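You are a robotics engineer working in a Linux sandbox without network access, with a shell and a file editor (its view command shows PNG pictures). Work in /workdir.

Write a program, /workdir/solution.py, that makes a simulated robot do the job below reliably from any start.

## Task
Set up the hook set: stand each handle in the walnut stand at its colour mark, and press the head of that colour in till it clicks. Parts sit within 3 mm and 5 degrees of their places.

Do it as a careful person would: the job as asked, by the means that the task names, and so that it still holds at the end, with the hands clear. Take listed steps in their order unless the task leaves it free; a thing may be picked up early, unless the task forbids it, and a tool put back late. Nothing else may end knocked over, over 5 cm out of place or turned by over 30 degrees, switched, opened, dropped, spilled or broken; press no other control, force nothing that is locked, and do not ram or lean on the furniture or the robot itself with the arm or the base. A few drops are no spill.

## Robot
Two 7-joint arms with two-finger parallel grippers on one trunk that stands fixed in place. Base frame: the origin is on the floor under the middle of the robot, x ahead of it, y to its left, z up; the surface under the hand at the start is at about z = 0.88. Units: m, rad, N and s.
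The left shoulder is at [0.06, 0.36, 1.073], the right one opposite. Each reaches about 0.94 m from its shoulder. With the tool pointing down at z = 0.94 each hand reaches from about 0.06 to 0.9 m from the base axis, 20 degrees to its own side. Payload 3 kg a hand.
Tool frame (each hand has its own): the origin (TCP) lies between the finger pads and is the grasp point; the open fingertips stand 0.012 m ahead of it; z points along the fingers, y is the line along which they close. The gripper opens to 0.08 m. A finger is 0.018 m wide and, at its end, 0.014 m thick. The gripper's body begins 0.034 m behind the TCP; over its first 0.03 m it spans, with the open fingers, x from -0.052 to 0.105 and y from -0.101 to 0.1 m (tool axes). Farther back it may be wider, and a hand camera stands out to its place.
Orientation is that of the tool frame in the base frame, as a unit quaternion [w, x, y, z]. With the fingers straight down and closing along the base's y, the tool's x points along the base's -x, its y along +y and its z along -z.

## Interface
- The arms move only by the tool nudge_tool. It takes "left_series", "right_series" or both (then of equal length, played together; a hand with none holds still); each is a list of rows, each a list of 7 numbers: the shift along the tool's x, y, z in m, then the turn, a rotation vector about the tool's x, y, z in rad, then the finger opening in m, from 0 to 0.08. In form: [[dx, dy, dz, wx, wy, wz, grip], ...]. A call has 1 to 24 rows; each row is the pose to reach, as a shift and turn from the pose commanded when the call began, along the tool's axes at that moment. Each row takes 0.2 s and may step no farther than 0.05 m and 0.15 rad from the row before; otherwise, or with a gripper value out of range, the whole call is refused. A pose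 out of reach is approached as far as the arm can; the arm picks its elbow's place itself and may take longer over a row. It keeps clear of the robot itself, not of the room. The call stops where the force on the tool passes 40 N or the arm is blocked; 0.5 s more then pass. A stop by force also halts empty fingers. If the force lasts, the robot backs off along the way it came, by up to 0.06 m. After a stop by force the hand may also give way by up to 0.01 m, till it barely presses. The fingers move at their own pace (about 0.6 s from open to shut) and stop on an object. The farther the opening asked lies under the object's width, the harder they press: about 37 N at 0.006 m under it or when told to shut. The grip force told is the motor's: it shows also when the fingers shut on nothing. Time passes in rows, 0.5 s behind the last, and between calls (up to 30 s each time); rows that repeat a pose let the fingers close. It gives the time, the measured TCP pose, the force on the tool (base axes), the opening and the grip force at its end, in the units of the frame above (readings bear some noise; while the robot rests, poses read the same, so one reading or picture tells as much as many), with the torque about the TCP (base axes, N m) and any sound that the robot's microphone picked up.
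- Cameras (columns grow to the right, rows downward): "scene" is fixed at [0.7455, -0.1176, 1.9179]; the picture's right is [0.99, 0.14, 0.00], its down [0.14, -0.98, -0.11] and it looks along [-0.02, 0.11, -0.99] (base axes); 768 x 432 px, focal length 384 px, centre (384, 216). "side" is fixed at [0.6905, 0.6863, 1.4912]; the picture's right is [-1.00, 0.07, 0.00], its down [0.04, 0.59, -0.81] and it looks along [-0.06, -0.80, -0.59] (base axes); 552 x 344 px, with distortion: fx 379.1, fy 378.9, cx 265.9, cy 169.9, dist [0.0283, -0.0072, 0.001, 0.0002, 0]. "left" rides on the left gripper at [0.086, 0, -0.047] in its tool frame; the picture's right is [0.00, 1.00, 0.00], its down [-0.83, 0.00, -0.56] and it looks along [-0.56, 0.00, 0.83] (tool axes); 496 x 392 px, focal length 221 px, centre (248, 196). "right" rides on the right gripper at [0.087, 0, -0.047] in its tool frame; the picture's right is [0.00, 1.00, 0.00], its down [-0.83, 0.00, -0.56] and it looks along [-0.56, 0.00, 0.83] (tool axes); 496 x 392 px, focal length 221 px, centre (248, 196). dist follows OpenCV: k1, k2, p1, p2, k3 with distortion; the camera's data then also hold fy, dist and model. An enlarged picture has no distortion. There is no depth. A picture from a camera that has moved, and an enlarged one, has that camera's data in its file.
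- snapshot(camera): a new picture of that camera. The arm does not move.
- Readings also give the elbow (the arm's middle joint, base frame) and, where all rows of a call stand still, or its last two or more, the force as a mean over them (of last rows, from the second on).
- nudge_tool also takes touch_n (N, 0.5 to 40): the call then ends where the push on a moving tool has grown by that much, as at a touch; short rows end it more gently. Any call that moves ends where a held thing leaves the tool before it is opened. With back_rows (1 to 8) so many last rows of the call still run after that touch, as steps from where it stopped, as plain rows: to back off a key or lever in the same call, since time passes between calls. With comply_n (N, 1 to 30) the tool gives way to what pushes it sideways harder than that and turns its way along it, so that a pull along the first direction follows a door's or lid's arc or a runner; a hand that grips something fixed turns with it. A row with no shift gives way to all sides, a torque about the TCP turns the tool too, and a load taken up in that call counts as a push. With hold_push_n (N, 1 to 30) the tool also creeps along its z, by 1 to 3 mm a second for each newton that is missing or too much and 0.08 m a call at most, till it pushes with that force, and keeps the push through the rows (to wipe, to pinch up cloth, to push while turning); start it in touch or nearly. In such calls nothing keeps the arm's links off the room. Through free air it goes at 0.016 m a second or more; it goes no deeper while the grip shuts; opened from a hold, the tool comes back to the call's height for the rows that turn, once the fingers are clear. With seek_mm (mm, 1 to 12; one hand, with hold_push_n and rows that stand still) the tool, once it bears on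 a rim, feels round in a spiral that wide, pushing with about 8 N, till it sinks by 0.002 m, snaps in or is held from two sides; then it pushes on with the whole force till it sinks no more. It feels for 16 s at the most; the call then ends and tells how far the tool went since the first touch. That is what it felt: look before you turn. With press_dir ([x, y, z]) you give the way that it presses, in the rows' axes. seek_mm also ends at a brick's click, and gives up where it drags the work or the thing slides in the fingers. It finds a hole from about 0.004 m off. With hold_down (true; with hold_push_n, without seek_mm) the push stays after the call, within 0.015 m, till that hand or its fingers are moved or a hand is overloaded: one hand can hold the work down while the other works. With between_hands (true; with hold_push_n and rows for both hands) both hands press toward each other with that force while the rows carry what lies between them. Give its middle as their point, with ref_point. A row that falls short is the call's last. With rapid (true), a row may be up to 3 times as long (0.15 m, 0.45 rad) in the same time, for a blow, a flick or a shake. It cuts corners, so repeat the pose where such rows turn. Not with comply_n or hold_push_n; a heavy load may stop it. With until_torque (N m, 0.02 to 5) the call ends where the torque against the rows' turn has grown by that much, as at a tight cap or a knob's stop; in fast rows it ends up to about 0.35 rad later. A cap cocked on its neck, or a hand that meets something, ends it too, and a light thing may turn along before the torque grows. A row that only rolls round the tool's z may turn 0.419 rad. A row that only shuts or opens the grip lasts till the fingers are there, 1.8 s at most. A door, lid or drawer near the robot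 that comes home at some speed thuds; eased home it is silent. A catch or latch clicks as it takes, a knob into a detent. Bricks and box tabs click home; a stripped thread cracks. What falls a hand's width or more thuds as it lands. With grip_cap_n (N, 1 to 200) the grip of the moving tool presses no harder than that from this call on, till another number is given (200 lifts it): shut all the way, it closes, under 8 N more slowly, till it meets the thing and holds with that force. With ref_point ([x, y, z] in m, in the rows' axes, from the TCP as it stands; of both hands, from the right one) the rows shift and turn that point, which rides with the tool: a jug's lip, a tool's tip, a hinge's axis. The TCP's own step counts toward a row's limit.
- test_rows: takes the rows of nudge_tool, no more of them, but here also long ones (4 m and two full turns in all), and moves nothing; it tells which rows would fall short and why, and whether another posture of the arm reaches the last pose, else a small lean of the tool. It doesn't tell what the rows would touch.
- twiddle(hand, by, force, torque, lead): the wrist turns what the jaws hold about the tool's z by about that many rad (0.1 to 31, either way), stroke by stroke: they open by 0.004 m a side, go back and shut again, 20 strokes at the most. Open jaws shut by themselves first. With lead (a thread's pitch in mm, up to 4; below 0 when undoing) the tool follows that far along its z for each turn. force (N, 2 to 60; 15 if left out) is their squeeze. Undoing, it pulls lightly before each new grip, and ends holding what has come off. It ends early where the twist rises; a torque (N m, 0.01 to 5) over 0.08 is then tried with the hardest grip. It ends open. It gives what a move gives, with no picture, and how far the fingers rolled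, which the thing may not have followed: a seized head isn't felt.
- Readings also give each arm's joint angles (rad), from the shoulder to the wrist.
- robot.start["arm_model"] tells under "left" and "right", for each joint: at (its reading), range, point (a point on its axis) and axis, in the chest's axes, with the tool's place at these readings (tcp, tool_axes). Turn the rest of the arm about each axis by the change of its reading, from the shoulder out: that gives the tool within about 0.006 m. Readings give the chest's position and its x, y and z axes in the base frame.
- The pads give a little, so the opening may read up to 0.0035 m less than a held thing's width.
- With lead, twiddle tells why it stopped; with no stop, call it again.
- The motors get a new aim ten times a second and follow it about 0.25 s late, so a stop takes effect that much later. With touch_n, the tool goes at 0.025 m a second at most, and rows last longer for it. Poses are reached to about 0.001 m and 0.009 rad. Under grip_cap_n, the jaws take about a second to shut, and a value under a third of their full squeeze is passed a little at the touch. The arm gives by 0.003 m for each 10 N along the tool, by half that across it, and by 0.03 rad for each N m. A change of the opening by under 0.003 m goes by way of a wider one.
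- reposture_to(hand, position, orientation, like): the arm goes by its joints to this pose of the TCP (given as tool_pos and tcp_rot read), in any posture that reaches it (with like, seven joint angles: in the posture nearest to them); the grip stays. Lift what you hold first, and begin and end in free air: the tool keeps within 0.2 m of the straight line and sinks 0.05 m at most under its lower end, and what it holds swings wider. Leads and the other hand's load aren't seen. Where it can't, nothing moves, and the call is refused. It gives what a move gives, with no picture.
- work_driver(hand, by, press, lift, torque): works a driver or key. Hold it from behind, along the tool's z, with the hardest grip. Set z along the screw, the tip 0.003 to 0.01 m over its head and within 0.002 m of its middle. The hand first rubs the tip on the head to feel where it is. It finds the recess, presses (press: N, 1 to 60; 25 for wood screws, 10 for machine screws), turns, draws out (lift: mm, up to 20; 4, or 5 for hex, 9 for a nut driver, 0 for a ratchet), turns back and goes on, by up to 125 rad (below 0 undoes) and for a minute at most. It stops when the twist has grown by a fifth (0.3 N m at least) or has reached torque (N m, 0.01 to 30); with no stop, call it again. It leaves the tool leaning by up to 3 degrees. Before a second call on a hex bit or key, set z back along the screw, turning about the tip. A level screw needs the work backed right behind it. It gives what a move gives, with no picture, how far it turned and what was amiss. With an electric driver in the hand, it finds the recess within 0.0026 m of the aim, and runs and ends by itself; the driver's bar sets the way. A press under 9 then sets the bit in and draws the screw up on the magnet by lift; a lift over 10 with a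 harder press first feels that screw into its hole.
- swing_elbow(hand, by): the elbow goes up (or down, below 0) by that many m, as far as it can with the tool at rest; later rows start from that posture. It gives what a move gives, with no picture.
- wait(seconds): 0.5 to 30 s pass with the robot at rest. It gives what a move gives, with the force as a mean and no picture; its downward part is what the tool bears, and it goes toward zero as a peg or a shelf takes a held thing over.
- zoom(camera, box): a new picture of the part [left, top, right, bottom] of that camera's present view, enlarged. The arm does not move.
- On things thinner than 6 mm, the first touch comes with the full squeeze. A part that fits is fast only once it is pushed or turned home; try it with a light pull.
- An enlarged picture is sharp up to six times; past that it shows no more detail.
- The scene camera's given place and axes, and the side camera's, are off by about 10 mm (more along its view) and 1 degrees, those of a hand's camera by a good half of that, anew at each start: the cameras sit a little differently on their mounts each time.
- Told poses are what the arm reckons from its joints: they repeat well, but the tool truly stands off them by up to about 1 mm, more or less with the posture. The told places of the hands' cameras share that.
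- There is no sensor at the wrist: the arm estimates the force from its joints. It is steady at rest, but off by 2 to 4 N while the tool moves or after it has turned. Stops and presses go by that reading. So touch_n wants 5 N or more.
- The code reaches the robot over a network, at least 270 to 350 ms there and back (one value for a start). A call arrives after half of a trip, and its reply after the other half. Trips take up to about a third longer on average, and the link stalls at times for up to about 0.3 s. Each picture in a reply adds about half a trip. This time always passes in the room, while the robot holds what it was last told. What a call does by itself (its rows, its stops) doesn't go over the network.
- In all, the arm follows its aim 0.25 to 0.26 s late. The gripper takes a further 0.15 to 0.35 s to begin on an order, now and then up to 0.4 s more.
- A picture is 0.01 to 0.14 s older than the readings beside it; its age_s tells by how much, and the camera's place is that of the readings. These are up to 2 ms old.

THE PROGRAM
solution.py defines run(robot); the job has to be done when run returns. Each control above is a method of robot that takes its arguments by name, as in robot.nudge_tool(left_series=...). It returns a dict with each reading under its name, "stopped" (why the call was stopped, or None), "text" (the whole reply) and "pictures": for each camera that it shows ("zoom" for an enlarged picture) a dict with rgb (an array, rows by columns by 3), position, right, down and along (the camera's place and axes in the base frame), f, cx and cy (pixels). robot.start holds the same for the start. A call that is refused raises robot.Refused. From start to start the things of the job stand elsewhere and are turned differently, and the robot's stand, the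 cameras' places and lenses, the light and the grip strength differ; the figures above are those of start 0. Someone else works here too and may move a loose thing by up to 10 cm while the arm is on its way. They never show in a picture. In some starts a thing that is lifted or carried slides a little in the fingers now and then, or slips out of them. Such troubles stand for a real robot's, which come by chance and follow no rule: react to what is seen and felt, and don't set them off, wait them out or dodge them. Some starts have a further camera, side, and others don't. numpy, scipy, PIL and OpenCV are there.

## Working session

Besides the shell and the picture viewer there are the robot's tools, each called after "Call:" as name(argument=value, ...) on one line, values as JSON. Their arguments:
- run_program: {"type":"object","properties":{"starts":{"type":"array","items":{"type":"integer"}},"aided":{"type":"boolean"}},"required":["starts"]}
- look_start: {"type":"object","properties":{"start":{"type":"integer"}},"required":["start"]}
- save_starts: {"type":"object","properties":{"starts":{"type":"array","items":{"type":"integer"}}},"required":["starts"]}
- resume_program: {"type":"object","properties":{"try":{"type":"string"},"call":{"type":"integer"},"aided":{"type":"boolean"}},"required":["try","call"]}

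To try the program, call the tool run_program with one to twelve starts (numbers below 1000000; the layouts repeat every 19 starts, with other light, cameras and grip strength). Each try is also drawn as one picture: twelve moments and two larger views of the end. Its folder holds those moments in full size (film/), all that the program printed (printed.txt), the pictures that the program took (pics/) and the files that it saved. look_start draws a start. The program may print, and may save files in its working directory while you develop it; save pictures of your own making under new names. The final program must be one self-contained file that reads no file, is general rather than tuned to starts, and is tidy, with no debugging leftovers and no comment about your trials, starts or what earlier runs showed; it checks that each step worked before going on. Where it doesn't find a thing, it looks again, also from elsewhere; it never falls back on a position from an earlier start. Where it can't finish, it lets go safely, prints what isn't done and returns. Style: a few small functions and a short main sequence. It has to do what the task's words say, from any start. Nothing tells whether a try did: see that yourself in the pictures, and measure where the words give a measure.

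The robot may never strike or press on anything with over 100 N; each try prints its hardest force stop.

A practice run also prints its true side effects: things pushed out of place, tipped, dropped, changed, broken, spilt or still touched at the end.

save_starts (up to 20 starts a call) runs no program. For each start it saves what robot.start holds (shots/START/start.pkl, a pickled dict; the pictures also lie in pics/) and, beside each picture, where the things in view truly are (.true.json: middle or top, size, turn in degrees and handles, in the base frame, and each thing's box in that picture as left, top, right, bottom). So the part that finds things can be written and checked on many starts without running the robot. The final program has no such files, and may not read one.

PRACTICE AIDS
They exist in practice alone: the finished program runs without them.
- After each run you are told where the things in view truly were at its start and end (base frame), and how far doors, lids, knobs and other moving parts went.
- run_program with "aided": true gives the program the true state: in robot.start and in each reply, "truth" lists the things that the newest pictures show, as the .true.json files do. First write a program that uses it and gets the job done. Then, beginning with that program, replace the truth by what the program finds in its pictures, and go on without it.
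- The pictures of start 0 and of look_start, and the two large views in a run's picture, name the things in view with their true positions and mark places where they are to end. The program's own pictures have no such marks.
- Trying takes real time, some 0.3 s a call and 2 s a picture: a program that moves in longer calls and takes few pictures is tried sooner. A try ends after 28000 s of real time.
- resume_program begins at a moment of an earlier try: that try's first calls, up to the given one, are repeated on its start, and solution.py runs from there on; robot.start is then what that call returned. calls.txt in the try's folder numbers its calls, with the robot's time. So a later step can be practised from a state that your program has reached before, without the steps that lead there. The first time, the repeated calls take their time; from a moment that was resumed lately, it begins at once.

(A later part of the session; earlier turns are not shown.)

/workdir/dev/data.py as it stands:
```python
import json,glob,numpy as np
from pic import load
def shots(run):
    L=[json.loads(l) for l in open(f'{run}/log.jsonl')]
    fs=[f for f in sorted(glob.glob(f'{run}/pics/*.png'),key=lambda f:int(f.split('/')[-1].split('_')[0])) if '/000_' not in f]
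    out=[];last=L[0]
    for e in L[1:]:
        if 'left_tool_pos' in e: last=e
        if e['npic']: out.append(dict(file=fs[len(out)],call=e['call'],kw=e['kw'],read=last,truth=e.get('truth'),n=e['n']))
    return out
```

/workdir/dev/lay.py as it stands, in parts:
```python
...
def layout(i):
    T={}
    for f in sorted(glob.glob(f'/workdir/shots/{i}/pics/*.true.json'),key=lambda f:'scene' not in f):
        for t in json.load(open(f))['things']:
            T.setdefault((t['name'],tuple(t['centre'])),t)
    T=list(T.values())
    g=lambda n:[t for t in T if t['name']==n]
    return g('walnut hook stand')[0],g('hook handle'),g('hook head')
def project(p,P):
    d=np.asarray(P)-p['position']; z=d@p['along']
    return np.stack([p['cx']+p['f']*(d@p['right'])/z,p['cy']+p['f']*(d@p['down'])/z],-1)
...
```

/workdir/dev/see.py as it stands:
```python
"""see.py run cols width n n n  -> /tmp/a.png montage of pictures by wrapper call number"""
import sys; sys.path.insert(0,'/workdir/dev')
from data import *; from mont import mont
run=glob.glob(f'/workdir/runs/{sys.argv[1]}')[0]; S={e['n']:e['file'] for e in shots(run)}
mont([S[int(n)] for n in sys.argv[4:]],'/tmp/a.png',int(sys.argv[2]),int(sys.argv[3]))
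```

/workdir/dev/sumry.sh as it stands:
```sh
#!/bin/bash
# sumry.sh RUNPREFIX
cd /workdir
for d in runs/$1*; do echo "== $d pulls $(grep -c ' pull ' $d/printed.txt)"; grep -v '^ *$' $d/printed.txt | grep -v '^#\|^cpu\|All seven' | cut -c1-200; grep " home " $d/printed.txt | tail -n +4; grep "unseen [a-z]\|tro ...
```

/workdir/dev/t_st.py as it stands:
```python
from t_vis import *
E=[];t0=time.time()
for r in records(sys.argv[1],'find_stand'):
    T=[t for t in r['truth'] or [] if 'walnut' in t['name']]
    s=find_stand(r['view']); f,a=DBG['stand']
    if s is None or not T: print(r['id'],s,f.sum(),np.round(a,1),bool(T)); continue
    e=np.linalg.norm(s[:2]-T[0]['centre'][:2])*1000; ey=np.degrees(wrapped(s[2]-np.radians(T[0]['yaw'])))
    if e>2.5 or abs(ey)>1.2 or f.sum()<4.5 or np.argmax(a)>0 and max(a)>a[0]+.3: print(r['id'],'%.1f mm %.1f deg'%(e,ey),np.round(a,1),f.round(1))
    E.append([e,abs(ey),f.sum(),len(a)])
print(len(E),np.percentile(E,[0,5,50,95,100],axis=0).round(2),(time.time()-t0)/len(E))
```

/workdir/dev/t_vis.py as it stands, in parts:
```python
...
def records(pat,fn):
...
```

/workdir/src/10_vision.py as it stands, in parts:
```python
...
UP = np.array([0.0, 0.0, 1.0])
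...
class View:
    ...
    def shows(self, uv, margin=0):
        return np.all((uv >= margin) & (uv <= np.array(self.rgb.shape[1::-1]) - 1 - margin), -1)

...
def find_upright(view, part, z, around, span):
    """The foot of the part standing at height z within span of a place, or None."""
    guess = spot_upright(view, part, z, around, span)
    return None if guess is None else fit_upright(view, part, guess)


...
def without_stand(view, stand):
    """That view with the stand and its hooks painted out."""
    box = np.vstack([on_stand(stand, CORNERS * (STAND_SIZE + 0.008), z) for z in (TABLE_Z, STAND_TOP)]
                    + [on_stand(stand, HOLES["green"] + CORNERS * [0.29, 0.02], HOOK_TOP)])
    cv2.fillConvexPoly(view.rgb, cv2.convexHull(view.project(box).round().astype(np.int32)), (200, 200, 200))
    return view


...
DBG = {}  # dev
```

```bash
cd /workdir && sed -n '/#110/,/#150/p' runs/015_start19/printed.txt | cut -c1-200; grep mount runs/015_start19/printed.txt runs/015_start25/printed.txt | cut -c1-220; grep -v '^ *$' runs/015_start25/printed.txt | tail -6 | cut -c1-200; cd dev; python t_st.py '015_start19' | cut -c1-160 | head -12;  python t_st.py '015_start25' | cut -c1-160 | tail -22
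```

```text
#110 pulled [ 0.7193  0.0232 -0.8823] [0.0079 0.0003 0.0741]
#113 take pink handle [0.7065 0.2275 0.886 ] [0.7708 1.    ]
#116 gap 0.0144
#120 held pink handle [0.3736 0.1876 0.0181 3.236  4.8641] [0.4583 0.9792] 1.2706
#126 over [-43.0185  35.0863  83.8189]
#127 press 8 32.5263 True False
#131 held pink handle [-0.3183  0.4396  0.0134 -2.5012 -1.3441] [0.4792 0.9792] 1.2471
#137 over [-38.3386  37.0862  84.5459]
#138 press 8 32.4426 True False
#142 held pink handle [ 0.3926 -0.1472  0.0174 -0.3346 -1.7959] [0.3958 1.    ] 2.1929
#148 over [-36.3017  34.8476  80.6792]
#149 press 8 32.7743 True False
#153 held pink handle [  0.332   -0.0752   0.0092 -36.6283  -8.2838] [0.3542 1.    ] 1.8812
#159 over [-36.5933  39.8451  84.0012]
#160 press 8 32.6944 True False
#164 held pink handle [-2.0896  0.0109  2.1912 55.6827 15.8371] [0.5833 1.    ] 2.1912
#170 over [-28.7906  39.8411  86.5917]
#171 press 8 34.8917 True False
#175 held pink handle [  0.1016   0.0788  -0.0072 -30.1971  -6.5293] [0.5417 1.    ] -0.5473
#180 over [-26.7835  39.6324  83.8273]
#181 press 8 34.8273 True False
#184 held pink handle [ 0.3114 -0.1033 -0.0073 -7.4178 -2.1554] [0.75 1.  ] -0.5674
#189 over [ 1.1536 -0.6384  8.6157]
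#190 press 7 2.6148 True False
The pink handle: it does not go in
#194 trouble 
#199 take pink handle [0.7063 0.2276 0.886 ] [0.7292 1.    ]
#202 gap 0.0144
#206 held pink handle [-0.5249  1.8696  0.0082  1.8804  3.1069] [0.4375 1.    ] 0.661
#212 over [-41.7825  33.0341  84.3111]
#213 press 8 32.6128 True False
#217 held pink handle [ 0.4219 -1.0287  0.0153 11.0366 -4.6888] [0.3333 1.    ] 2.0165
#223 over [-37.6042  33.273   80.9685]
#224 press 8 32.4659 True False
#228 held pink handle [0.0524 0.2757 0.0182 4.1889 3.2575] [0.3333 1.    ] 1.9119
#234 over [-33.7761  35.8037  84.5904]
#235 press 8 32.4877 True False
#239 held pink handle [-1.7913 -0.4353  2.4372 23.3032  7.8516] [0.625 1.   ] 2.4372
#245 over [-27.8837  38.0151  84.3149]
#246 press 8 35.3994 True False
#250 held pink handle [  0.4275   0.1344  -0.0102 -34.4544  -7.3223] [0.5 1. ] -0.0925
#256 over [-30.5274  38.8864  84.2639]
#257 press 8 34.8597 True False
#261 held pink handle [-0.5075  0.1232 -0.0025 28.8208  7.6798] [0.5833 1.    ] -0.2883
#264 held pink handle [ 0.2353 -0.0565 -0.0008 -4.7655 -1.8452] [0.5208 1.    ] 0.2466
#269 over [-23.6703  39.0336  84.425 ]
#270 press 8 35.3382 True False
#273 held pink handle [  0.4688  -0.0509  -0.0019 -24.2175  -5.0837] [0.7917 0.9792] -0.0869
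#277 over [-0.1504  0.2292  8.3198]
#278 press 7 2.7198 True False
The pink handle: it does not go in
#282 trouble 
#287 take pink handle [0.706  0.2283 0.886 ] [0.7292 1.    ]
#290 gap 0.0144
#294 held pink handle [-0.9223  1.7923  2.0149 -1.2187  2.1481] [0.625 1.   ] 2.0149
#300 over [-41.7325  32.1213  83.626 ]
#301 press 8 34.3207 True False
#305 held pink handle [ 0.736  -1.5428 -0.0011  0.3809 -2.6982] [0.5208 0.9792] -0.1214
#311 over [-38.1685  35.5743  84.0421]
#312 press 8 34.3415 True False
#316 held pink handle [-0.301   0.0585  0.0033  2.3398 -0.0165] [0.5625 1.    ] 0.3302
#322 over [-35.7813  35.2502  83.9514]
#323 press 8 34.3514 True False
#327 held pink handle [ 0.1148 -0.0109  0.001   1.5691  0.7598] [0.5208 1.    ] 0.0403
#333 over [-33.6487  39.617   84.385 ]
#334 press 8 34.4821 True False
#338 held pink handle [-0.5788 -0.1404 -0.0001 -2.99   -0.5363] [0.5208 0.9792] 0.541
#344 over [-32.1184  37.5991  80.9859]
#345 press 8 34.5829 True False
#349 held pink handle [-0.0193  0.6898  0.006  16.3249  2.1038] [0.4792 0.9792] 0.454
#355 over [-25.4086  38.8416  81.8864]
#356 press 8 34.5111 True False
#359 held pink handle [  0.4051  -0.0232   0.001  -25.9406  -5.1202] [0.7292 0.875 ] 0.0395
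#363 over [0.0919 0.1672 7.6314]
#364 press 7 2.1314 True False
The pink handle: it does not go in
#368 trouble 
#373 take pink handle [0.7055 0.2296 0.886 ] [0.75 1.  ]
#376 gap 0.0144
The pink handle: it slipped out of the fingers
#379 trouble 
#381 take purple handle [0.7335 0.2744 0.886 ] [0.75   0.9375]
#384 gap 0.0144
#388 held purple handle [ 0.5441 -0.341   0.024   7.8896 -7.926 ] [0.6042 1.    ] 1.751
#393 over [-4.6505  7.0084 45.8212]
#394 press 8 32.0193 True False
#398 held purple handle [-0.4294 -0.2226  0.0163  2.6055 -5.1182] [0.5    0.9792] 1.9496
#403 over [-0.0813  7.1954 36.3452]
#404 press 8 32.2466 True False
#408 held purple handle [ -0.739    0.7502   2.1587 -10.6671   0.3968] [0.7292 1.    ] 2.1587
#413 over [0.9403 2.6291 8.3115]
#414 press 8 34.4115 True False
#418 held purple handle [ 0.0467 -0.2949  0.0074  2.5241 -3.8143] [0.75 1.  ] 0.4069
#423 over [ 2.8858  8.7397 28.2402]
#424 press 8 34.2485 True False
#428 held purple handle [ 0.0942  0.1183  0.0036 -0.682   2.6092] [0.7083 1.    ] 0.3473
#433 over [ 2.6256  7.1532 25.9314]
#434 press 8 34.3314 True False
#438 held purple handle [-0.7874 -0.0843 -0.0017 -1.6833 -1.3899] [0.7083 0.9583] -0.1143
#443 over [ 1.1097  1.9469 13.5369]
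#444 press 8 2.4707 True False
#448 take blue handle None [0. 0.]
The blue handle: it is not where it was seen
#450 trouble 
#455 take blue handle [0.6543 0.3088 0.886 ] [0.4583 0.9583]
#458 gap 0.0144
#462 held blue handle [ 0.5866  0.1554  0.0145  8.4119 -1.1988] [0.375 1.   ] 1.3461
#465 over [-0.445   0.3521  8.1015]
#466 press 8 0.4017 True False
#476 gap 0.0148
#478 pull left red [ 0.7207  0.0227 -0.8809] [ 0.0775 -0.0766  0.    ] [ 0.7877 -0.0601 -0.9727] None
#483 pulled [ 0.786  -0.0623 -0.9711] [-0.0018 -0.0022  0.0016]
#489 take purple head [ 0.7873 -0.4198  0.891 ] [0.7917 0.4792]
#492 gap 0.0082
#496 held purple head [ 1.3001  0.7118 -0.0044  7.5778 -3.0815] [0.8333 0.3125] 1.2572
#497 socket [0.3368 0.675 ] [1.     0.8125]
#499 over [0.1065 0.2939 8.0945]
#500 press 7 4.8945 True False
#501 press 20 0.0929 True True
#505 take blue head [ 0.8348 -0.3954  0.891 ] [0.6667 0.2292]
#508 gap 0.007
#512 held blue head [ 0.2619  0.5217 -0.0045 -3.051  -7.1531] [0.7292 0.1667] -0.062
#513 socket [0.4031 0.6641] [1. 1.]
#516 over [-0.2788 -0.0599  8.3956]
#517 press 7 4.6929 True False
#518 press 20 0.1066 True True
#522 take green head [ 0.8339 -0.2994  0.891 ] [0.7917 0.3958]
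#525 gap 0.0062
#529 held green head [-0.3212  0.3863 -0.0071 -8.1673 -1.3336] [0.8125 0.3125] -1.3744
#530 socket [0.3546 0.3114] [1. 1.]
#532 over [0.3702 0.4064 8.1118]
#533 press 7 4.9209 True False
#534 press 20 -0.1483 True True
#538 take yellow head [ 0.7857 -0.2758  0.891 ] [0.7083 0.5   ]
#541 gap 0.0055
#545 held yellow head [ 0.504   1.1788 -0.0064 -5.533  -2.3873] [0.8958 0.3958] 0.4408
#546 socket [0.6825 0.7731] [0.5417 1.    ]
#548 over [-0.0539  0.0883  7.6991]
#549 press 7 4.7991 True False
#550 press 20 0.2156 True True
#554 take orange head [ 0.8344 -0.3474  0.891 ] [0.8958 0.5833]
#557 gap 0.0043
#561 held orange head [ 0.6493  1.2575 -0.0087 -0.4    -5.4277] [0.9167 0.4167] -0.4563
#562 socket [0.9644 0.6738] [0.6458 1.    ]
#564 over [-0.3965  0.3366  7.7812]
#565 press 7 4.5812 True False
#566 press 20 -0.1134 True True
#570 take red head [ 0.7867 -0.3719  0.891 ] [0.875  0.6875]
#573 gap 0.0031
#577 held red head [ 0.5211  1.6104 -0.0087 -4.7309  2.8572] [0.875 0.375] -1.0587
#578 socket [-0.2649  0.5334] [0.6042 0.8958]
#580 over [-0.0046  0.2609  8.4935]
#581 press 7 3.5959 True False
#582 press 20 -0.286 True True
#588 unseen orange handle
#592 unseen orange handle
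#596 unseen
Not in place: pink handle, pink head
cpu 64.083462957
 
 
 
 
 
 
 
 
 
 
 
 
 
 
 
 
 
 
 
 
 
 
 
 
 
 
 
 
 
 
 
 
 
 
 
 
 
 
 
 
 
 
 
 
 
 
 
 
 
 
 
 
 
 
 
 
 
 
 
 
 
 
 
 
 
 
 
 
 
 
 
 
 
 
 
 
 
 
 
 
 
 
 
 
 
 
 
 
 
 
 
 
 
 
 
 
 
 
 
 
 
 
 
 
 
 
 
 
 
 
 
 
 
 
 
 
 
 
 
 
 
 
 
 
 
 
 
 
 
 
 
 
 
 
 
 
 
 
 
 
 
 
 
 
 
 
 
 
 
 
 
 
 
 
 
 
 
 
 
 
 
 
 
 
 
 
 
 
 
 
 
 
 
 
 
 
 
 
 
 
 
 
 
 
 
 
 
 
 
 
 
 
 
 
 
 
 
 
 
 
 
 
 
 
 
 
 
 
 
 
 
 
 
 
 
 
 
 
 
 
 
 
 
 
 
 
 
 
 
 
 
 
 
 
 
 
 
 
 
 
 
 
 
 
 
 
 
 
 
 
 
 
 
 
 
 
 
 
 
 
 
 
 
 
 
 
 
 
 
 
 
 
 
 
 
 
 
 
 
 
 
 
 
 
 
 
 
 
 
 
 
 
 
 
 
 
 
 
 
 
 
 
 
 
 
 
 
 
 
 
 
 
 
 
 
 
 
 
 
 
 
 
 
 
 
 
 
 
 
 
 
 
 
 
 
 
 
 
 
 
 
 
 
 
 
 
 
 
 
 
 
 
 
 
 
 
 
 
 
 
 
 
 
 
 
 
 
 
 
 
 
 
 
 
 
 
 
 
 
 
 
 
 
 
 
 
 
 
 
 
 
 
 
 
 
 
 
 
 
 
 
 
 
 
 
 
 
 
 
 
 
 
 
 
 
 
 
 
 
 
 
 
 
 
 
 
 
 
 
 
 
 
 
 
 
 
 
 
 
 
 
 
 
 
 
 
 
 
 
 
 
 
 
 
 
 
 
 
 
 
 
 
 
 
 
 
 
 
 
 
 
 
 
 
 
 
 
 
 
 
 
 
 
 
 
 
 
 
 
 
 
 
 
 
 
 
 
 
 
 
 
 
 
 
 
 
 
 
 
 
 
 
 
 
 
 
 
 
 
 
 
 
 
 
 
 
 
 
 
 
 
 
 
 
 
 
 
 
 
 
 
 
 
 
 
 
 
 
 
 
 
 
 
 
 
 
 
 
 
 
 
 
 
 
 
 
 
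 
 
 
 
 
 
 
 
 
 
 
 
 
 
 
 
 
 
 
 
 
 
 
 
 
 
 
 
 
 
 
 
 
 
 
 
 
 
 
 
 
 
 
 
 
 
 
 
 
 
 
 
 
 
 
 
 
 
 
 
 
 
 
 
 
 
 
 
 
 
 
 
 
 
 
 
 
 
 
 
 
 
 
 
 
 
 
 
 
 
 
 
 
 
 
 
 
 
 
 
 
 
 
 
 
 
 
 
 
 
 
 
 
 
 
 
 
 
 
 
 
 
 
 
 
 
 
 
 
 
 
 
 
 
 
 
 
 
 
 
 
 
 
 
 
 
 
 
 
 
 
 
 
 
 
 
 
 
 
 
 
 
 
 
 
 
 
 
 
 
 
 
 
 
 
 
 
 
 
 
 
 
 
 
 
 
 
 
 
 
 
 
 
 
 
 
 
 
 
 
 
 
 
 
 
 
 
 
 
 
 
 
 
 
 
 
 
 
 
 
 
 
 
 
 
 
 
 
 
 
 
 
 
 
 
 
 
 
 
 
 
 
 
 
 
 
 
 
 
 
 
 
 
 
 
 
 
 
 
 
 
 
 
 
 
 
 
 
 
 
 
 
 
 
 
 
 
 
 
 
 
 
 
 
 
 
 
 
 
 
 
 
 
 
 
 
 
 
 
 
 
 
 
 
 
 
 
 
 
 
 
 
 
 
 
 
 
 
 
 
 
 
 
 
 
 
 
 
 
 
 
 
 
 
 
 
 
 
 
 
 
 
 
 
 
 
 
 
 
 
 
 
 
 
 
 
 
 
 
 
 
 
 
 
 
 
 
 
 
 
 
 
 
 
 
 
 
 
 
 
 
 
 
 
 
 
 
 
 
 
 
 
 
 
 
 
 
 
 
 
 
 
 
 
 
 
 
 
 
 
 
 
 
 
 
 
 
 
 
 
 
 
 
 
 
 
 
 
 
 
 
 
 
 
 
 
 
 
 
 
 
 
 
 
 
 
 
 
 
 
 
 
 
 
 
 
 
 
 
 
 
 
 
 
 
 
 
 
 
 
 
 
 
 
 
 
 
 
 
 
 
 
 
 
 
 
 
 
 
 
 
 
 
 
 
 
 
 
 
 
 
 
 
 
 
 
 
 
 
 
 
 
 
 
 
 
 
 
 
 
 
 
 
 
 
 
 
 
 
 
 
 
 
 
 
 
 
 
 
 
 
 
 
 
 
 
 
 
 
 
 
 
 
 
 
 
 
 
 
 
 
 
 
 
 
 
 
 
 
 
 
 
 
 
 
 
 
 
 
 
 
 
 
 
 
 
 
 
 
 
 
 
 
 
 
 
 
 
 
 
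 
 
 
 
 
 
 
 
 
 
 
 
 
 
 
 
 
 
 
 
 
 
 
 
 
 
 
 
 
 
 
 
 
 
 
 
 
 
 
 
 
 
 
 
 
 
 
 
 
 
 
 
 
 
 
 
 
 
 
 
 
 
 
 
 
 
 
 
 
 
 
 
 
 
 
 
 
 
 
 
 
 
 
 
 
 
 
 
 
 
 
 
 
 
 
 
 
 
 
 
 
 
 
 
 
 
 
 
 
 
 
 
 
 
 
 
 
 
 
 
 
 
 
 
 
 
 
 
 
 
 
 
 
 
 
 
 
 
 
 
 
 
 
 
 
 
 
 
 
 
 
 
 
 
 
 
 
 
 
 
 
 
 
 
 
 
 
 
 
 
 
 
 
 
 
 
 
 
 
 
 
 
 
 
 
 
 
 
 
 
 
 
 
 
 
 
 
 
 
 
 
 
 
 
 
 
 
 
 
 
 
 
 
 
 
 
 
 
 
 
 
 
 
 
 
 
 
 
 
 
 
 
 
 
 
 
 
 
 
 
 
 
 
 
 
 
 
 
 
 
 
 
 
 
 
 
 
 
 
 
 
 
 
 
 
 
 
 
 
 
 
 
 
 
 
 
 
 
 
 
 
 
 
 
 
 
 
 
 
 
 
 
 
 
 
 
 
 
 
 
 
 
 
 
 
 
 
 
 
 
 
 
 
 
 
 
 
 
 
 
 
 
 
 
 
 
 
 
 
 
 
 
 

runs/015_start19/printed.txt:#16 mount [  1.6246  -2.0719   4.3589  -2.5282  -5.8618 -16.3389] [ 0.7924 -0.0627 -1.0794  0.9245] [0.9762 0.8869 0.9851 0.9688 0.9836 0.9464]
runs/015_start19/printed.txt:#32 mount [ 0.9605  8.0637 -5.6151 -1.9263 -5.591   7.1582] [ 0.7913 -0.0633 -1.0813  0.9233] [0.8661 0.8036 0.7202 0.7738 0.8408 0.7068]
runs/015_start25/printed.txt:#16 mount [ -6.9728   3.1468   3.0764  -2.9163   1.4724 -12.9469] [0.9038 0.018  1.7454 0.9266] [0.7783 0.7247 0.753  0.7381 0.8542 0.6637]
runs/015_start25/printed.txt:#32 mount [ -2.1743   4.8691  20.9827   0.5835   5.1106 -17.8742] [0.9045 0.0199 1.7477 0.9227] [0.8482 0.6979 0.7902 0.622  0.6235 0.6384]
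#344 gap 0.0144
#346 pull left pink [ 0.8772 -0.0818  1.8921] [0.0578 0.1033 0.    ] [0.8974 0.0107 1.5964] None
#351 pulled [0.9    0.0099 1.6092] [ 0.0026 -0.0007  0.0128]
Stopped: the stand is not to be seen
All seven hooks stand at their marks.
cpu 26.55499752
015_start19#20 8.9 mm 0.3 deg [7.5 0.7 1. ] [0.4 0.5 0.6 0.6 0.5 0.5 0.5 0.4 0.5 0.6 0.6 0.6 0.6 0.6]
47 [[ 0.01  0.01  4.58  1.  ]
 [ 0.1   0.03  4.9   1.  ]
 [ 0.55  0.42  6.23  1.  ]
 [ 2.19  0.55 10.99  4.  ]
 [ 8.91  0.76 13.29  4.  ]] 0.29152860032751204
015_start25#4 11.3 mm -0.9 deg [8.2 0.4] [0.4 0.5 0.8 0.9 0.6 0.7 0.6 0.2 0.5 0.8 0.8 0.6 0.5 0.3]
015_start25#17 2.9 mm -0.0 deg [9.9] [0.5 0.7 0.8 0.8 0.8 0.8 0.6 0.7 0.6 0.8 0.6 0.9 0.6 0.7]
015_start25#20 18.4 mm -1.0 deg [5.8] [0.6 0.8 0.8 0.6 0.6 0.5 0.5 0.2 0.2 0.5 0.2 0.1 0.1 0. ]
015_start25#33 3.6 mm 0.2 deg [9.] [0.6 0.5 0.6 0.6 0.7 0.8 0.9 0.6 0.5 0.6 0.6 0.6 0.6 0.7]
015_start25#60 2.6 mm 0.1 deg [11.6  1.4  1.   0.6] [0.9 0.8 0.9 1.  0.9 1.  1.  0.8 0.9 0.9 0.8 0.8 0.2 0.7]
015_start25#119 2.5 mm 0.7 deg [9.2 1.2 1.5 1.5] [0.8 0.8 0.9 1.  1.  1.  1.  0.9 0.7 0.2 0.3 0.7 0.  0. ]
015_start25#199 2.8 mm 0.5 deg [6.4 1.9 1.9 0.8] [0.8 0.6 0.8 0.9 0.8 1.  1.  0.  0.1 0.1 0.4 0.  0.  0. ]
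015_start25#209 2.5 mm 0.6 deg [6.9 1.8 1.7 1.4] [0.6 0.9 1.  1.  0.9 1.  1.  0.  0.  0.1 0.2 0.1 0.1 0. ]
015_start25#341 3.1 mm 0.4 deg [5.7] [0.6 0.6 0.6 0.9 0.7 0.9 0.9 0.  0.  0.  0.1 0.3 0.2 0. ]
015_start25#351 2.8 mm 0.2 deg [4.8] [0.2 0.4 0.3 0.5 0.4 0.8 0.6 0.2 0.1 0.2 0.5 0.3 0.2 0. ]
015_start25#355 None 1.7708333333333335 [1.8] True
015_start25#357 None 1.5833333333333335 [1.6] True
015_start25#359 None 0.0 [] True
015_start25#361 None 0.0 [] True
29 [[ 1.11  0.04  4.77  1.  ]
 [ 1.22  0.13  5.75  1.  ]
 [ 2.17  0.37  7.23  4.  ]
 [ 8.24  0.85 11.25  4.  ]
 [18.42  1.02 11.81  4.  ]] 0.4622749460154566
```

```bash
cd /workdir && sed -i '/^ *$/d' runs/0*/printed.txt; sed -i 's|^for d in runs/\$1\*; do|for d in runs/$1*; do sed -i "/^ *$/d" $d/printed.txt;|' dev/sumry.sh; python - <<'E'
import json,numpy as np
for l in open('runs/015_start19/log.jsonl'):
    d=json.loads(l)
    if d['n'] in (2,31,45,60,75,92,97,98,109,111,115,118,121,122,123) and 'left_tool_pos' in d:
        print(d['n'],d['left_tool_pos'],np.round(d['left_joint angles'],2),d['left_elbow'],'|',d['right_tool_pos'],d['right_elbow'],[x[:330] for x in d['extra'] if 'allow' not in x])
E
```

```text
2 [0.6598, 0.4194, 1.2198] [ 0.22 -0.16 -0.32  2.05  0.    0.72 -3.24] [0.091, 0.379, 1.398] | [0.6605, -0.42, 1.2197] [0.091, -0.3802, 1.3969] []
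31 [0.6771, 0.1236, 1.2394] [ 0.64  0.02 -0.26  1.79 -0.12  0.82 -2.9 ] [0.1431, 0.325, 1.3869] | [0.6596, -0.4186, 1.2204] [0.0899, -0.394, 1.3958] []
60 [0.78, -0.0152, 1.1157] [ 0.59  0.57 -0.15  1.34  0.14  0.69 -3.21] [0.2651, 0.2369, 1.2949] | [0.6594, -0.4194, 1.2203] [0.0889, -0.3939, 1.3958] []
75 [0.7611, 0.0226, 1.0167] [ 0.59  0.55 -0.16  1.63  0.17  0.43 -3.25] [0.262, 0.24, 1.3] | [0.6593, -0.4196, 1.2204] [0.0889, -0.3939, 1.3958] []
92 [0.7392, 0.0605, 1.0169] [ 0.55  0.44 -0.14  1.8   0.11  0.37 -3.22] [0.2452, 0.26, 1.3229] | [0.6592, -0.4195, 1.2205] [0.0889, -0.3939, 1.3958] []
109 [0.6598, 0.4187, 1.2214] [ 0.37 -0.18 -0.45  2.05 -0.05  0.73 -3.2 ] [0.0899, 0.387, 1.397] | [0.6717, 0.0491, 1.1168] [0.194, -0.2459, 1.3479] []
111 [0.6598, 0.4189, 1.2214] [ 0.37 -0.18 -0.45  2.05 -0.05  0.73 -3.2 ] [0.0899, 0.387, 1.397] | [0.6611, -0.4202, 1.2201] [0.0918, -0.3959, 1.3959] []
115 [0.7056, 0.2282, 0.9698] [ 2.17 -0.78 -1.95  2.04 -1.02  0.46 -2.96] [0.2608, 0.5199, 1.2749] | [0.6613, -0.4199, 1.2201] [0.0918, -0.3959, 1.3959] []
118 [0.7683, -0.0346, 1.0969] [ 2.86 -1.19 -1.63  1.27 -1.44  1.16 -2.63] [0.367, 0.3631, 1.1849] | [0.6611, -0.4204, 1.2196] [0.0918, -0.3959, 1.3959] ['left hand out of reach, approached as far as the arm can: row 12 (row 12: joint 1 at its end (1 is at the shoulder); short by 0.01 m and 0.0 rad)']
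121 [0.7682, -0.0343, 1.0966] [ 2.86 -1.19 -1.63  1.27 -1.44  1.16 -2.63] [0.3671, 0.3642, 1.185] | [0.6609, -0.4203, 1.2196] [0.0911, -0.3959, 1.396] ['left hand out of reach, approached as far as the arm can: row 1 (row 1: joint 1 at its end (1 is at the shoulder); short by 0.028 m and 0.0 rad)']
122 [0.7679, -0.0342, 1.0957] [ 2.86 -1.25 -1.57  1.27 -1.51  1.2  -2.63] [0.3711, 0.3661, 1.1741] | [0.6612, -0.4198, 1.2197] [0.0922, -0.396, 1.3961] ['left hand out of reach, approached as far as the arm can: row 1 (row 1: joint 1 at its end (1 is at the shoulder); short by 0.004 m and 0.0 rad)']
123 [0.768, -0.0343, 1.0954] [ 2.86 -1.24 -1.57  1.27 -1.5   1.2  -2.63] [0.3709, 0.3649, 1.174] | [0.6614, -0.4198, 1.2197] [0.0922, -0.396, 1.3961] []
```

```bash
cd /workdir && python - <<'E'
import json,glob,numpy as np
np.set_printoptions(precision=2,suppress=True,linewidth=200)
for run in sorted(glob.glob('runs/01[35]*')):
    L=[json.loads(l) for l in open(run+'/log.jsonl')][3:]
    o=[]
    for h in('left','right'):
        J=np.array([e[h+'_joint angles'] for e in L if h+'_joint angles' in e]); o+=[J[:,[0,2]].min(0),J[:,[0,2]].max(0)]
    print(run[-11:],*o,sum(any('out of reach' in x for x in e['extra']) for e in L))
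E
python dev/see.py 015_start20 3 520 104 105 110; grep -n '' runs/015_start20/printed.txt | sed -n '28,36p' | cut -c1-150;  python - <<'E'
import json,numpy as np
for r,ns in (('20',range(100,107)),('23',range(155,158)),('19',range(376,378))):
  for l in open(f'/workdir/runs/015_start{r}/log.jsonl'):
    d=json.loads(l); h='right' if r=='23' else 'left'
    if d['n'] in ns and 'left_tool_pos' in d: print(r,d['n'],d['time'],d[h+'_tool_pos'],d[h+'_finger_gap'],len(d['kw'].get(h+'_series',[])),[x[:100] for x in d['extra'] if 'allow' not in x])
    elif d['n'] in ns: print([(t['centre'],t['tilt']) for t in d['truth'] if t['tilt']>5])
E
```

```text
/013_start1 [-1.95 -1.26] [1.65 2.  ] [-0.03 -0.89] [1.3  0.31] 0
013_start11 [ 0.08 -1.09] [1.51 0.2 ] [ 0.15 -1.21] [1.65 0.22] 0
013_start12 [ 0.09 -1.15] [1.55 0.23] [ 0.02 -1.25] [1.67 0.26] 0
013_start13 [ 0.11 -2.43] [2.66 0.29] [ 0.04 -1.21] [1.66 0.23] 0
013_start14 [ 0.01 -1.21] [1.62 0.22] [ 0.1  -1.24] [1.64 0.18] 0
013_start15 [ 0.07 -1.24] [1.67 0.21] [ 0.26 -1.  ] [1.42 0.21] 0
013_start16 [-0.15 -0.94] [1.37 0.19] [ 0.06 -1.98] [2.86 0.23] 2
013_start17 [ 0.25 -1.06] [1.5  0.17] [ 0.1  -1.25] [1.65 0.23] 0
013_start18 [ 0.07 -1.11] [1.53 0.21] [ 0.07 -1.24] [1.65 0.2 ] 0
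/013_start9 [-0.  -0.8] [1.19 0.41] [ 0.11 -1.17] [1.64 0.25] 0
015_start19 [ 0.23 -1.95] [2.86 0.2 ] [ 0.13 -0.95] [1.39 0.17] 145
015_start20 [-0.1  -1.22] [1.64 0.28] [ 0.04 -0.88] [1.29 0.32] 0
015_start21 [ 0.11 -1.25] [1.65 0.2 ] [ 0.2  -1.13] [1.55 0.19] 0
015_start22 [ 0.04 -0.92] [1.33 0.26] [ 0.03 -1.26] [1.66 0.23] 0
015_start23 [-0.   -2.46] [2.72 0.21] [ 0.   -1.25] [1.66 0.24] 0
015_start24 [ 0.07 -0.98] [1.41 0.18] [-0.14 -1.23] [1.66 0.42] 0
015_start25 [ 0.04 -1.  ] [1.44 0.2 ] [ 0.26 -1.11] [1.51 0.22] 0
015_start26 [-0.99 -0.9 ] [1.31 0.81] [ 0.04 -1.24] [1.66 0.22] 0
015_start27 [ 0.08 -0.98] [1.36 0.33] [ 0.19 -1.14] [1.63 0.23] 0
015_start28 [-0.14 -0.82] [1.21 0.4 ] [-0.81 -1.16] [1.63 1.  ] 0
015_start29 [-1.   -1.18] [1.58 0.83] [ 0.17 -0.97] [1.41 0.19] 0
/015_start7 [-0.87 -0.92] [1.32 0.71] [-0.05 -1.24] [1.64 0.29] 0
28:The blue handle: it slipped out of the fingers
29:#105 trouble 
30:The blue handle: stopped in row 1 (left hand): the held thing left the tool; the commanded pose is now the measured one
31:#108 trouble 
32:The blue handle: it is not to be seen
33:#119 trouble 
34:The blue handle: it is not to be seen
35:#130 trouble 
36:#132 take green handle [0.7012 0.1804 0.886 ] [0.6875 1.    ]
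20 100 203.2 [0.7789, 0.3011, 0.9696] 0.0289 9 []
20 101 205.1 [0.779, 0.3011, 0.9697] 0.014 3 []
20 102 206.9 [0.7791, 0.301, 0.9998] 0.014 5 []
20 103 210.4 [0.7882, 0.0444, 1.0944] 0.0 13 []
[([0.817, 0.103, 0.888], 90)]
[([0.817, 0.103, 0.888], 90)]
20 106 212.4 [0.788, 0.0453, 1.0929] 0.0 8 ['stopped in row 1 (left hand): the held thing left the tool; the commanded pose is now the measured o']
23 155 316.5 [0.7764, 0.0248, 0.9765] 0.0287 8 []
23 156 318.3 [0.7759, 0.0254, 0.9765] 0.0143 3 []
23 157 321.6 [0.742, 0.0053, 0.9801] 0.0 24 ['stopped in row 13 (right hand): the held thing left the tool; the commanded pose is now the measured']
19 376 670.8 [0.7045, 0.2305, 0.9694] 0.0144 3 []
19 377 672.6 [0.7041, 0.2303, 0.9998] 0.0 5 []
```

View /tmp/a.png

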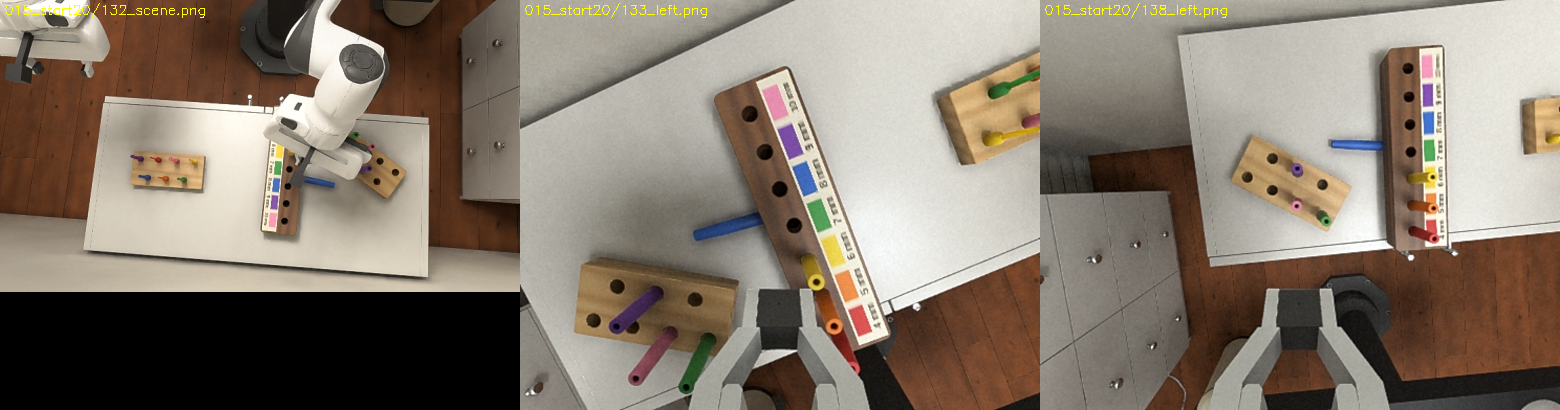

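```bash
cd /workdir && python dev/see.py 015_start7 3 500 312 318 324 164 167 170 2>&1 | tail -1; grep -n -B1 -A1 'not to be seen' runs/015_start7/printed.txt | cut -c1-100; python - <<'E'
import json
print([(d['n'],d['call']) for d in map(json.loads,open('/workdir/runs/015_start7/log.jsonl')) if 158<d['n']<185 and d['npic']])
E
```

```text
46-#160 pulled [0.7723 0.0212 1.6323] [-0.0027 -0.0014 -0.0981]
47:The pink head: it is not to be seen
48-#172 trouble 
[(160, 'snapshot'), (163, 'snapshot'), (164, 'zoom'), (166, 'snapshot'), (167, 'zoom'), (169, 'snapshot'), (170, 'zoom'), (171, 'snapshot'), (172, 'snapshot'), (174, 'snapshot'), (175, 'zoom'), (177, 'zoom'), (183, 'snapshot'), (184, 'zoom')]
```

View /tmp/a.png

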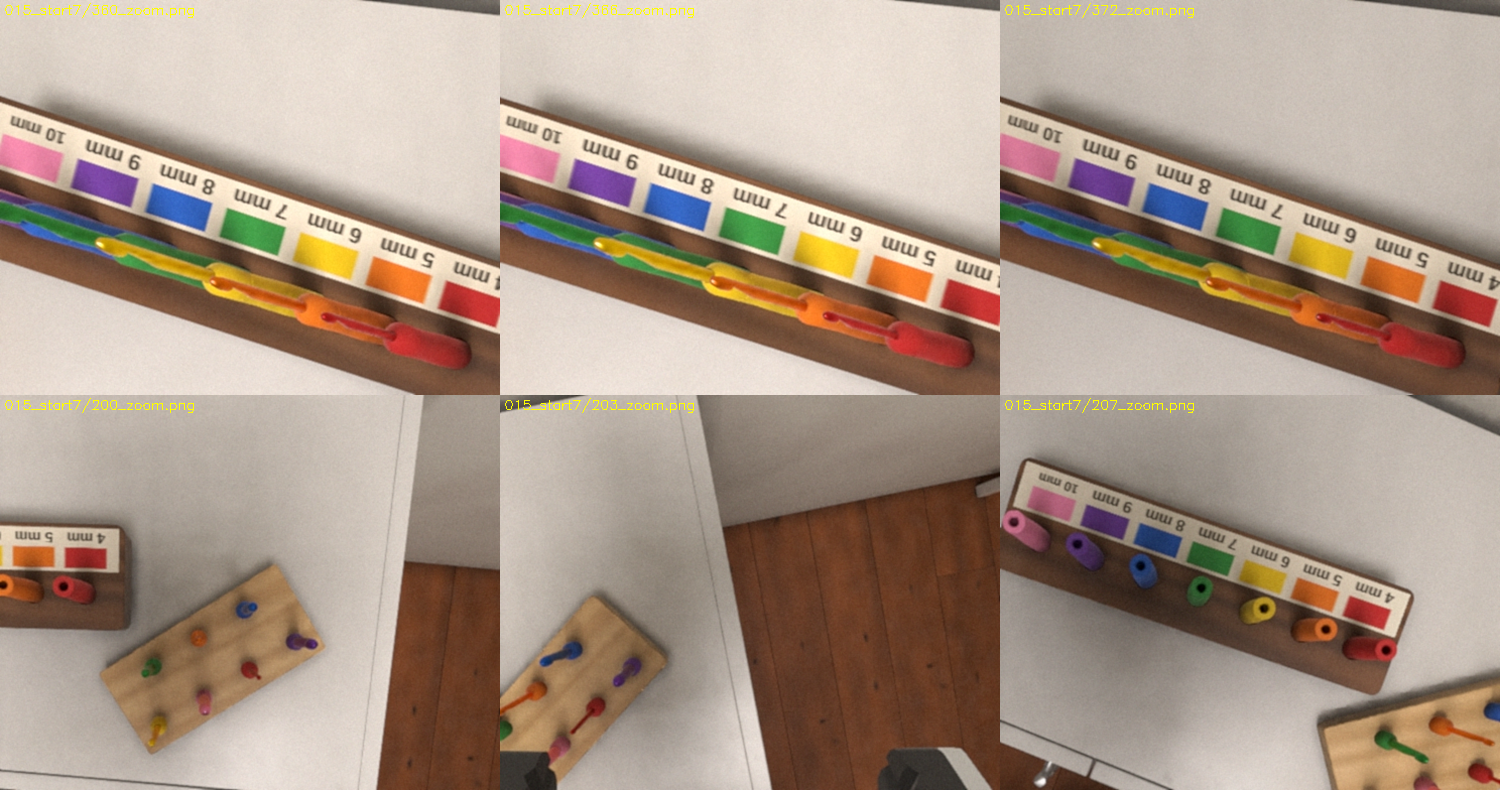

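```bash
cd /workdir/dev && cat > t_loc.py <<'E'
from t_vis import *
from lay import layout
E={}
for r in records(sys.argv[1],'find_upright'):
    p,z,ar,span=r['args'][:4]; v=r['view']
    T=[t for t in r['truth'] or [] if 'walnut' in t['name']]
    if T: without_stand(v,np.array([*T[0]['centre'][:2],np.radians(T[0]['yaw'])]))
    t=np.array(layout(int(r['id'].split('start')[1].split('#')[0])%19)[1 if p.kind=='handle' else 2][p.index]['centre'])
    DBG['found']=np.zeros(2); f=find_upright(v,p,z,ar,span); vis=v.shows(v.project(np.array([t-.03*UP,t+.04*UP])),5).all() and abs(t-ar)[:2].max()<span-.01
    d=None if f is None else np.linalg.norm((f-t)[:2])
    if (f is None and vis) or (f is not None and d>.005): print(r['id'],p,d,'%.2f'%DBG['spot'],DBG['found'],vis)
    elif vis: E.setdefault(str(p),[]).append([DBG['spot'],*DBG['found']])
for k in E: print(k,len(E[k]),np.min(E[k],0).round(2),np.median(E[k],0).round(2))
E
python t_loc.py '015*' | cut -c1-150; python t_st.py '015*' | grep None | cut -c1-100
```

```text
015_start20#111 blue handle 0.20407478352023908 0.37 [0.1042 0.5   ] True
015_start20#114 blue handle None 0.00 [0. 0.] True
015_start20#122 blue handle None 0.35 [0.1667 0.    ] True
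015_start20#125 blue handle None 0.00 [0. 0.] True
015_start20#125 purple handle 0.00974477817916371 0.37 [0.3958 0.2292] False
015_start7#164 pink head None 0.39 [0.25   0.2917] True
red handle 16 [0.59 0.46 0.5 ] [0.7 0.7 1. ]
orange handle 16 [0.59 0.58 0.9 ] [0.66 0.69 1.  ]
yellow handle 16 [0.67 0.5  0.92] [0.7 0.7 1. ]
green handle 18 [0.59 0.6  0.92] [0.66 0.71 1.  ]
blue handle 16 [0.57 0.5  0.71] [0.68 0.6  1.  ]
purple handle 19 [0.58 0.62 0.94] [0.69 0.81 1.  ]
pink handle 20 [0.56 0.21 0.79] [0.64 0.72 1.  ]
red head 14 [0.66 0.71 0.27] [0.8  0.94 0.4 ]
orange head 13 [0.81 0.79 0.  ] [0.82 0.92 0.31]
yellow head 13 [0.29 0.6  0.08] [0.46 0.77 0.29]
green head 14 [0.5  0.58 0.08] [0.72 0.78 0.35]
blue head 14 [0.6  0.5  0.15] [0.72 0.69 0.3 ]
purple head 14 [0.42 0.81 0.31] [0.55 0.83 0.44]
pink head 12 [0.36 0.48 0.29] [0.47 0.7  0.41]
015_start21#302 None 0.0 [] True
015_start21#304 None 0.0 [] True
015_start21#306 None 0.6250000000000001 [0.6] True
015_start21#312 None 0.5625 [0.6] True
015_start21#314 None 0.0 [] True
015_start21#316 None 0.75 [0.8] True
015_start22#329 None 0.0 [] True
015_start23#260 None 0.0 [] True
015_start23#262 None 1.9166666666666667 [1.9] True
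015_start23#264 None 0.0 [] True
015_start23#336 None 1.75 [1.8] True
015_start24#295 None 0.0 [] True
015_start24#297 None 0.0 [] True
015_start24#299 None 0.0 [] True
015_start24#305 None 0.0 [] True
015_start24#307 None 0.0 [] True
015_start24#309 None 0.0 [] True
015_start25#355 None 1.7708333333333335 [1.8] True
015_start25#357 None 1.5833333333333335 [1.6] True
015_start25#359 None 0.0 [] True
015_start25#361 None 0.0 [] True
015_start26#306 None 1.8750000000000002 [1.9] True
015_start27#301 None 0.0 [] True
015_start27#303 None 0.0 [] True
015_start27#305 None 0.0 [] True
015_start27#311 None 0.0 [] True
015_start27#313 None 0.0 [] True
015_start27#315 None 0.0 [] True
015_start28#320 None 0.0 [] True
015_start7#315 None 1.4166666666666667 [1.4] True
015_start7#321 None 0.0 [] True
```

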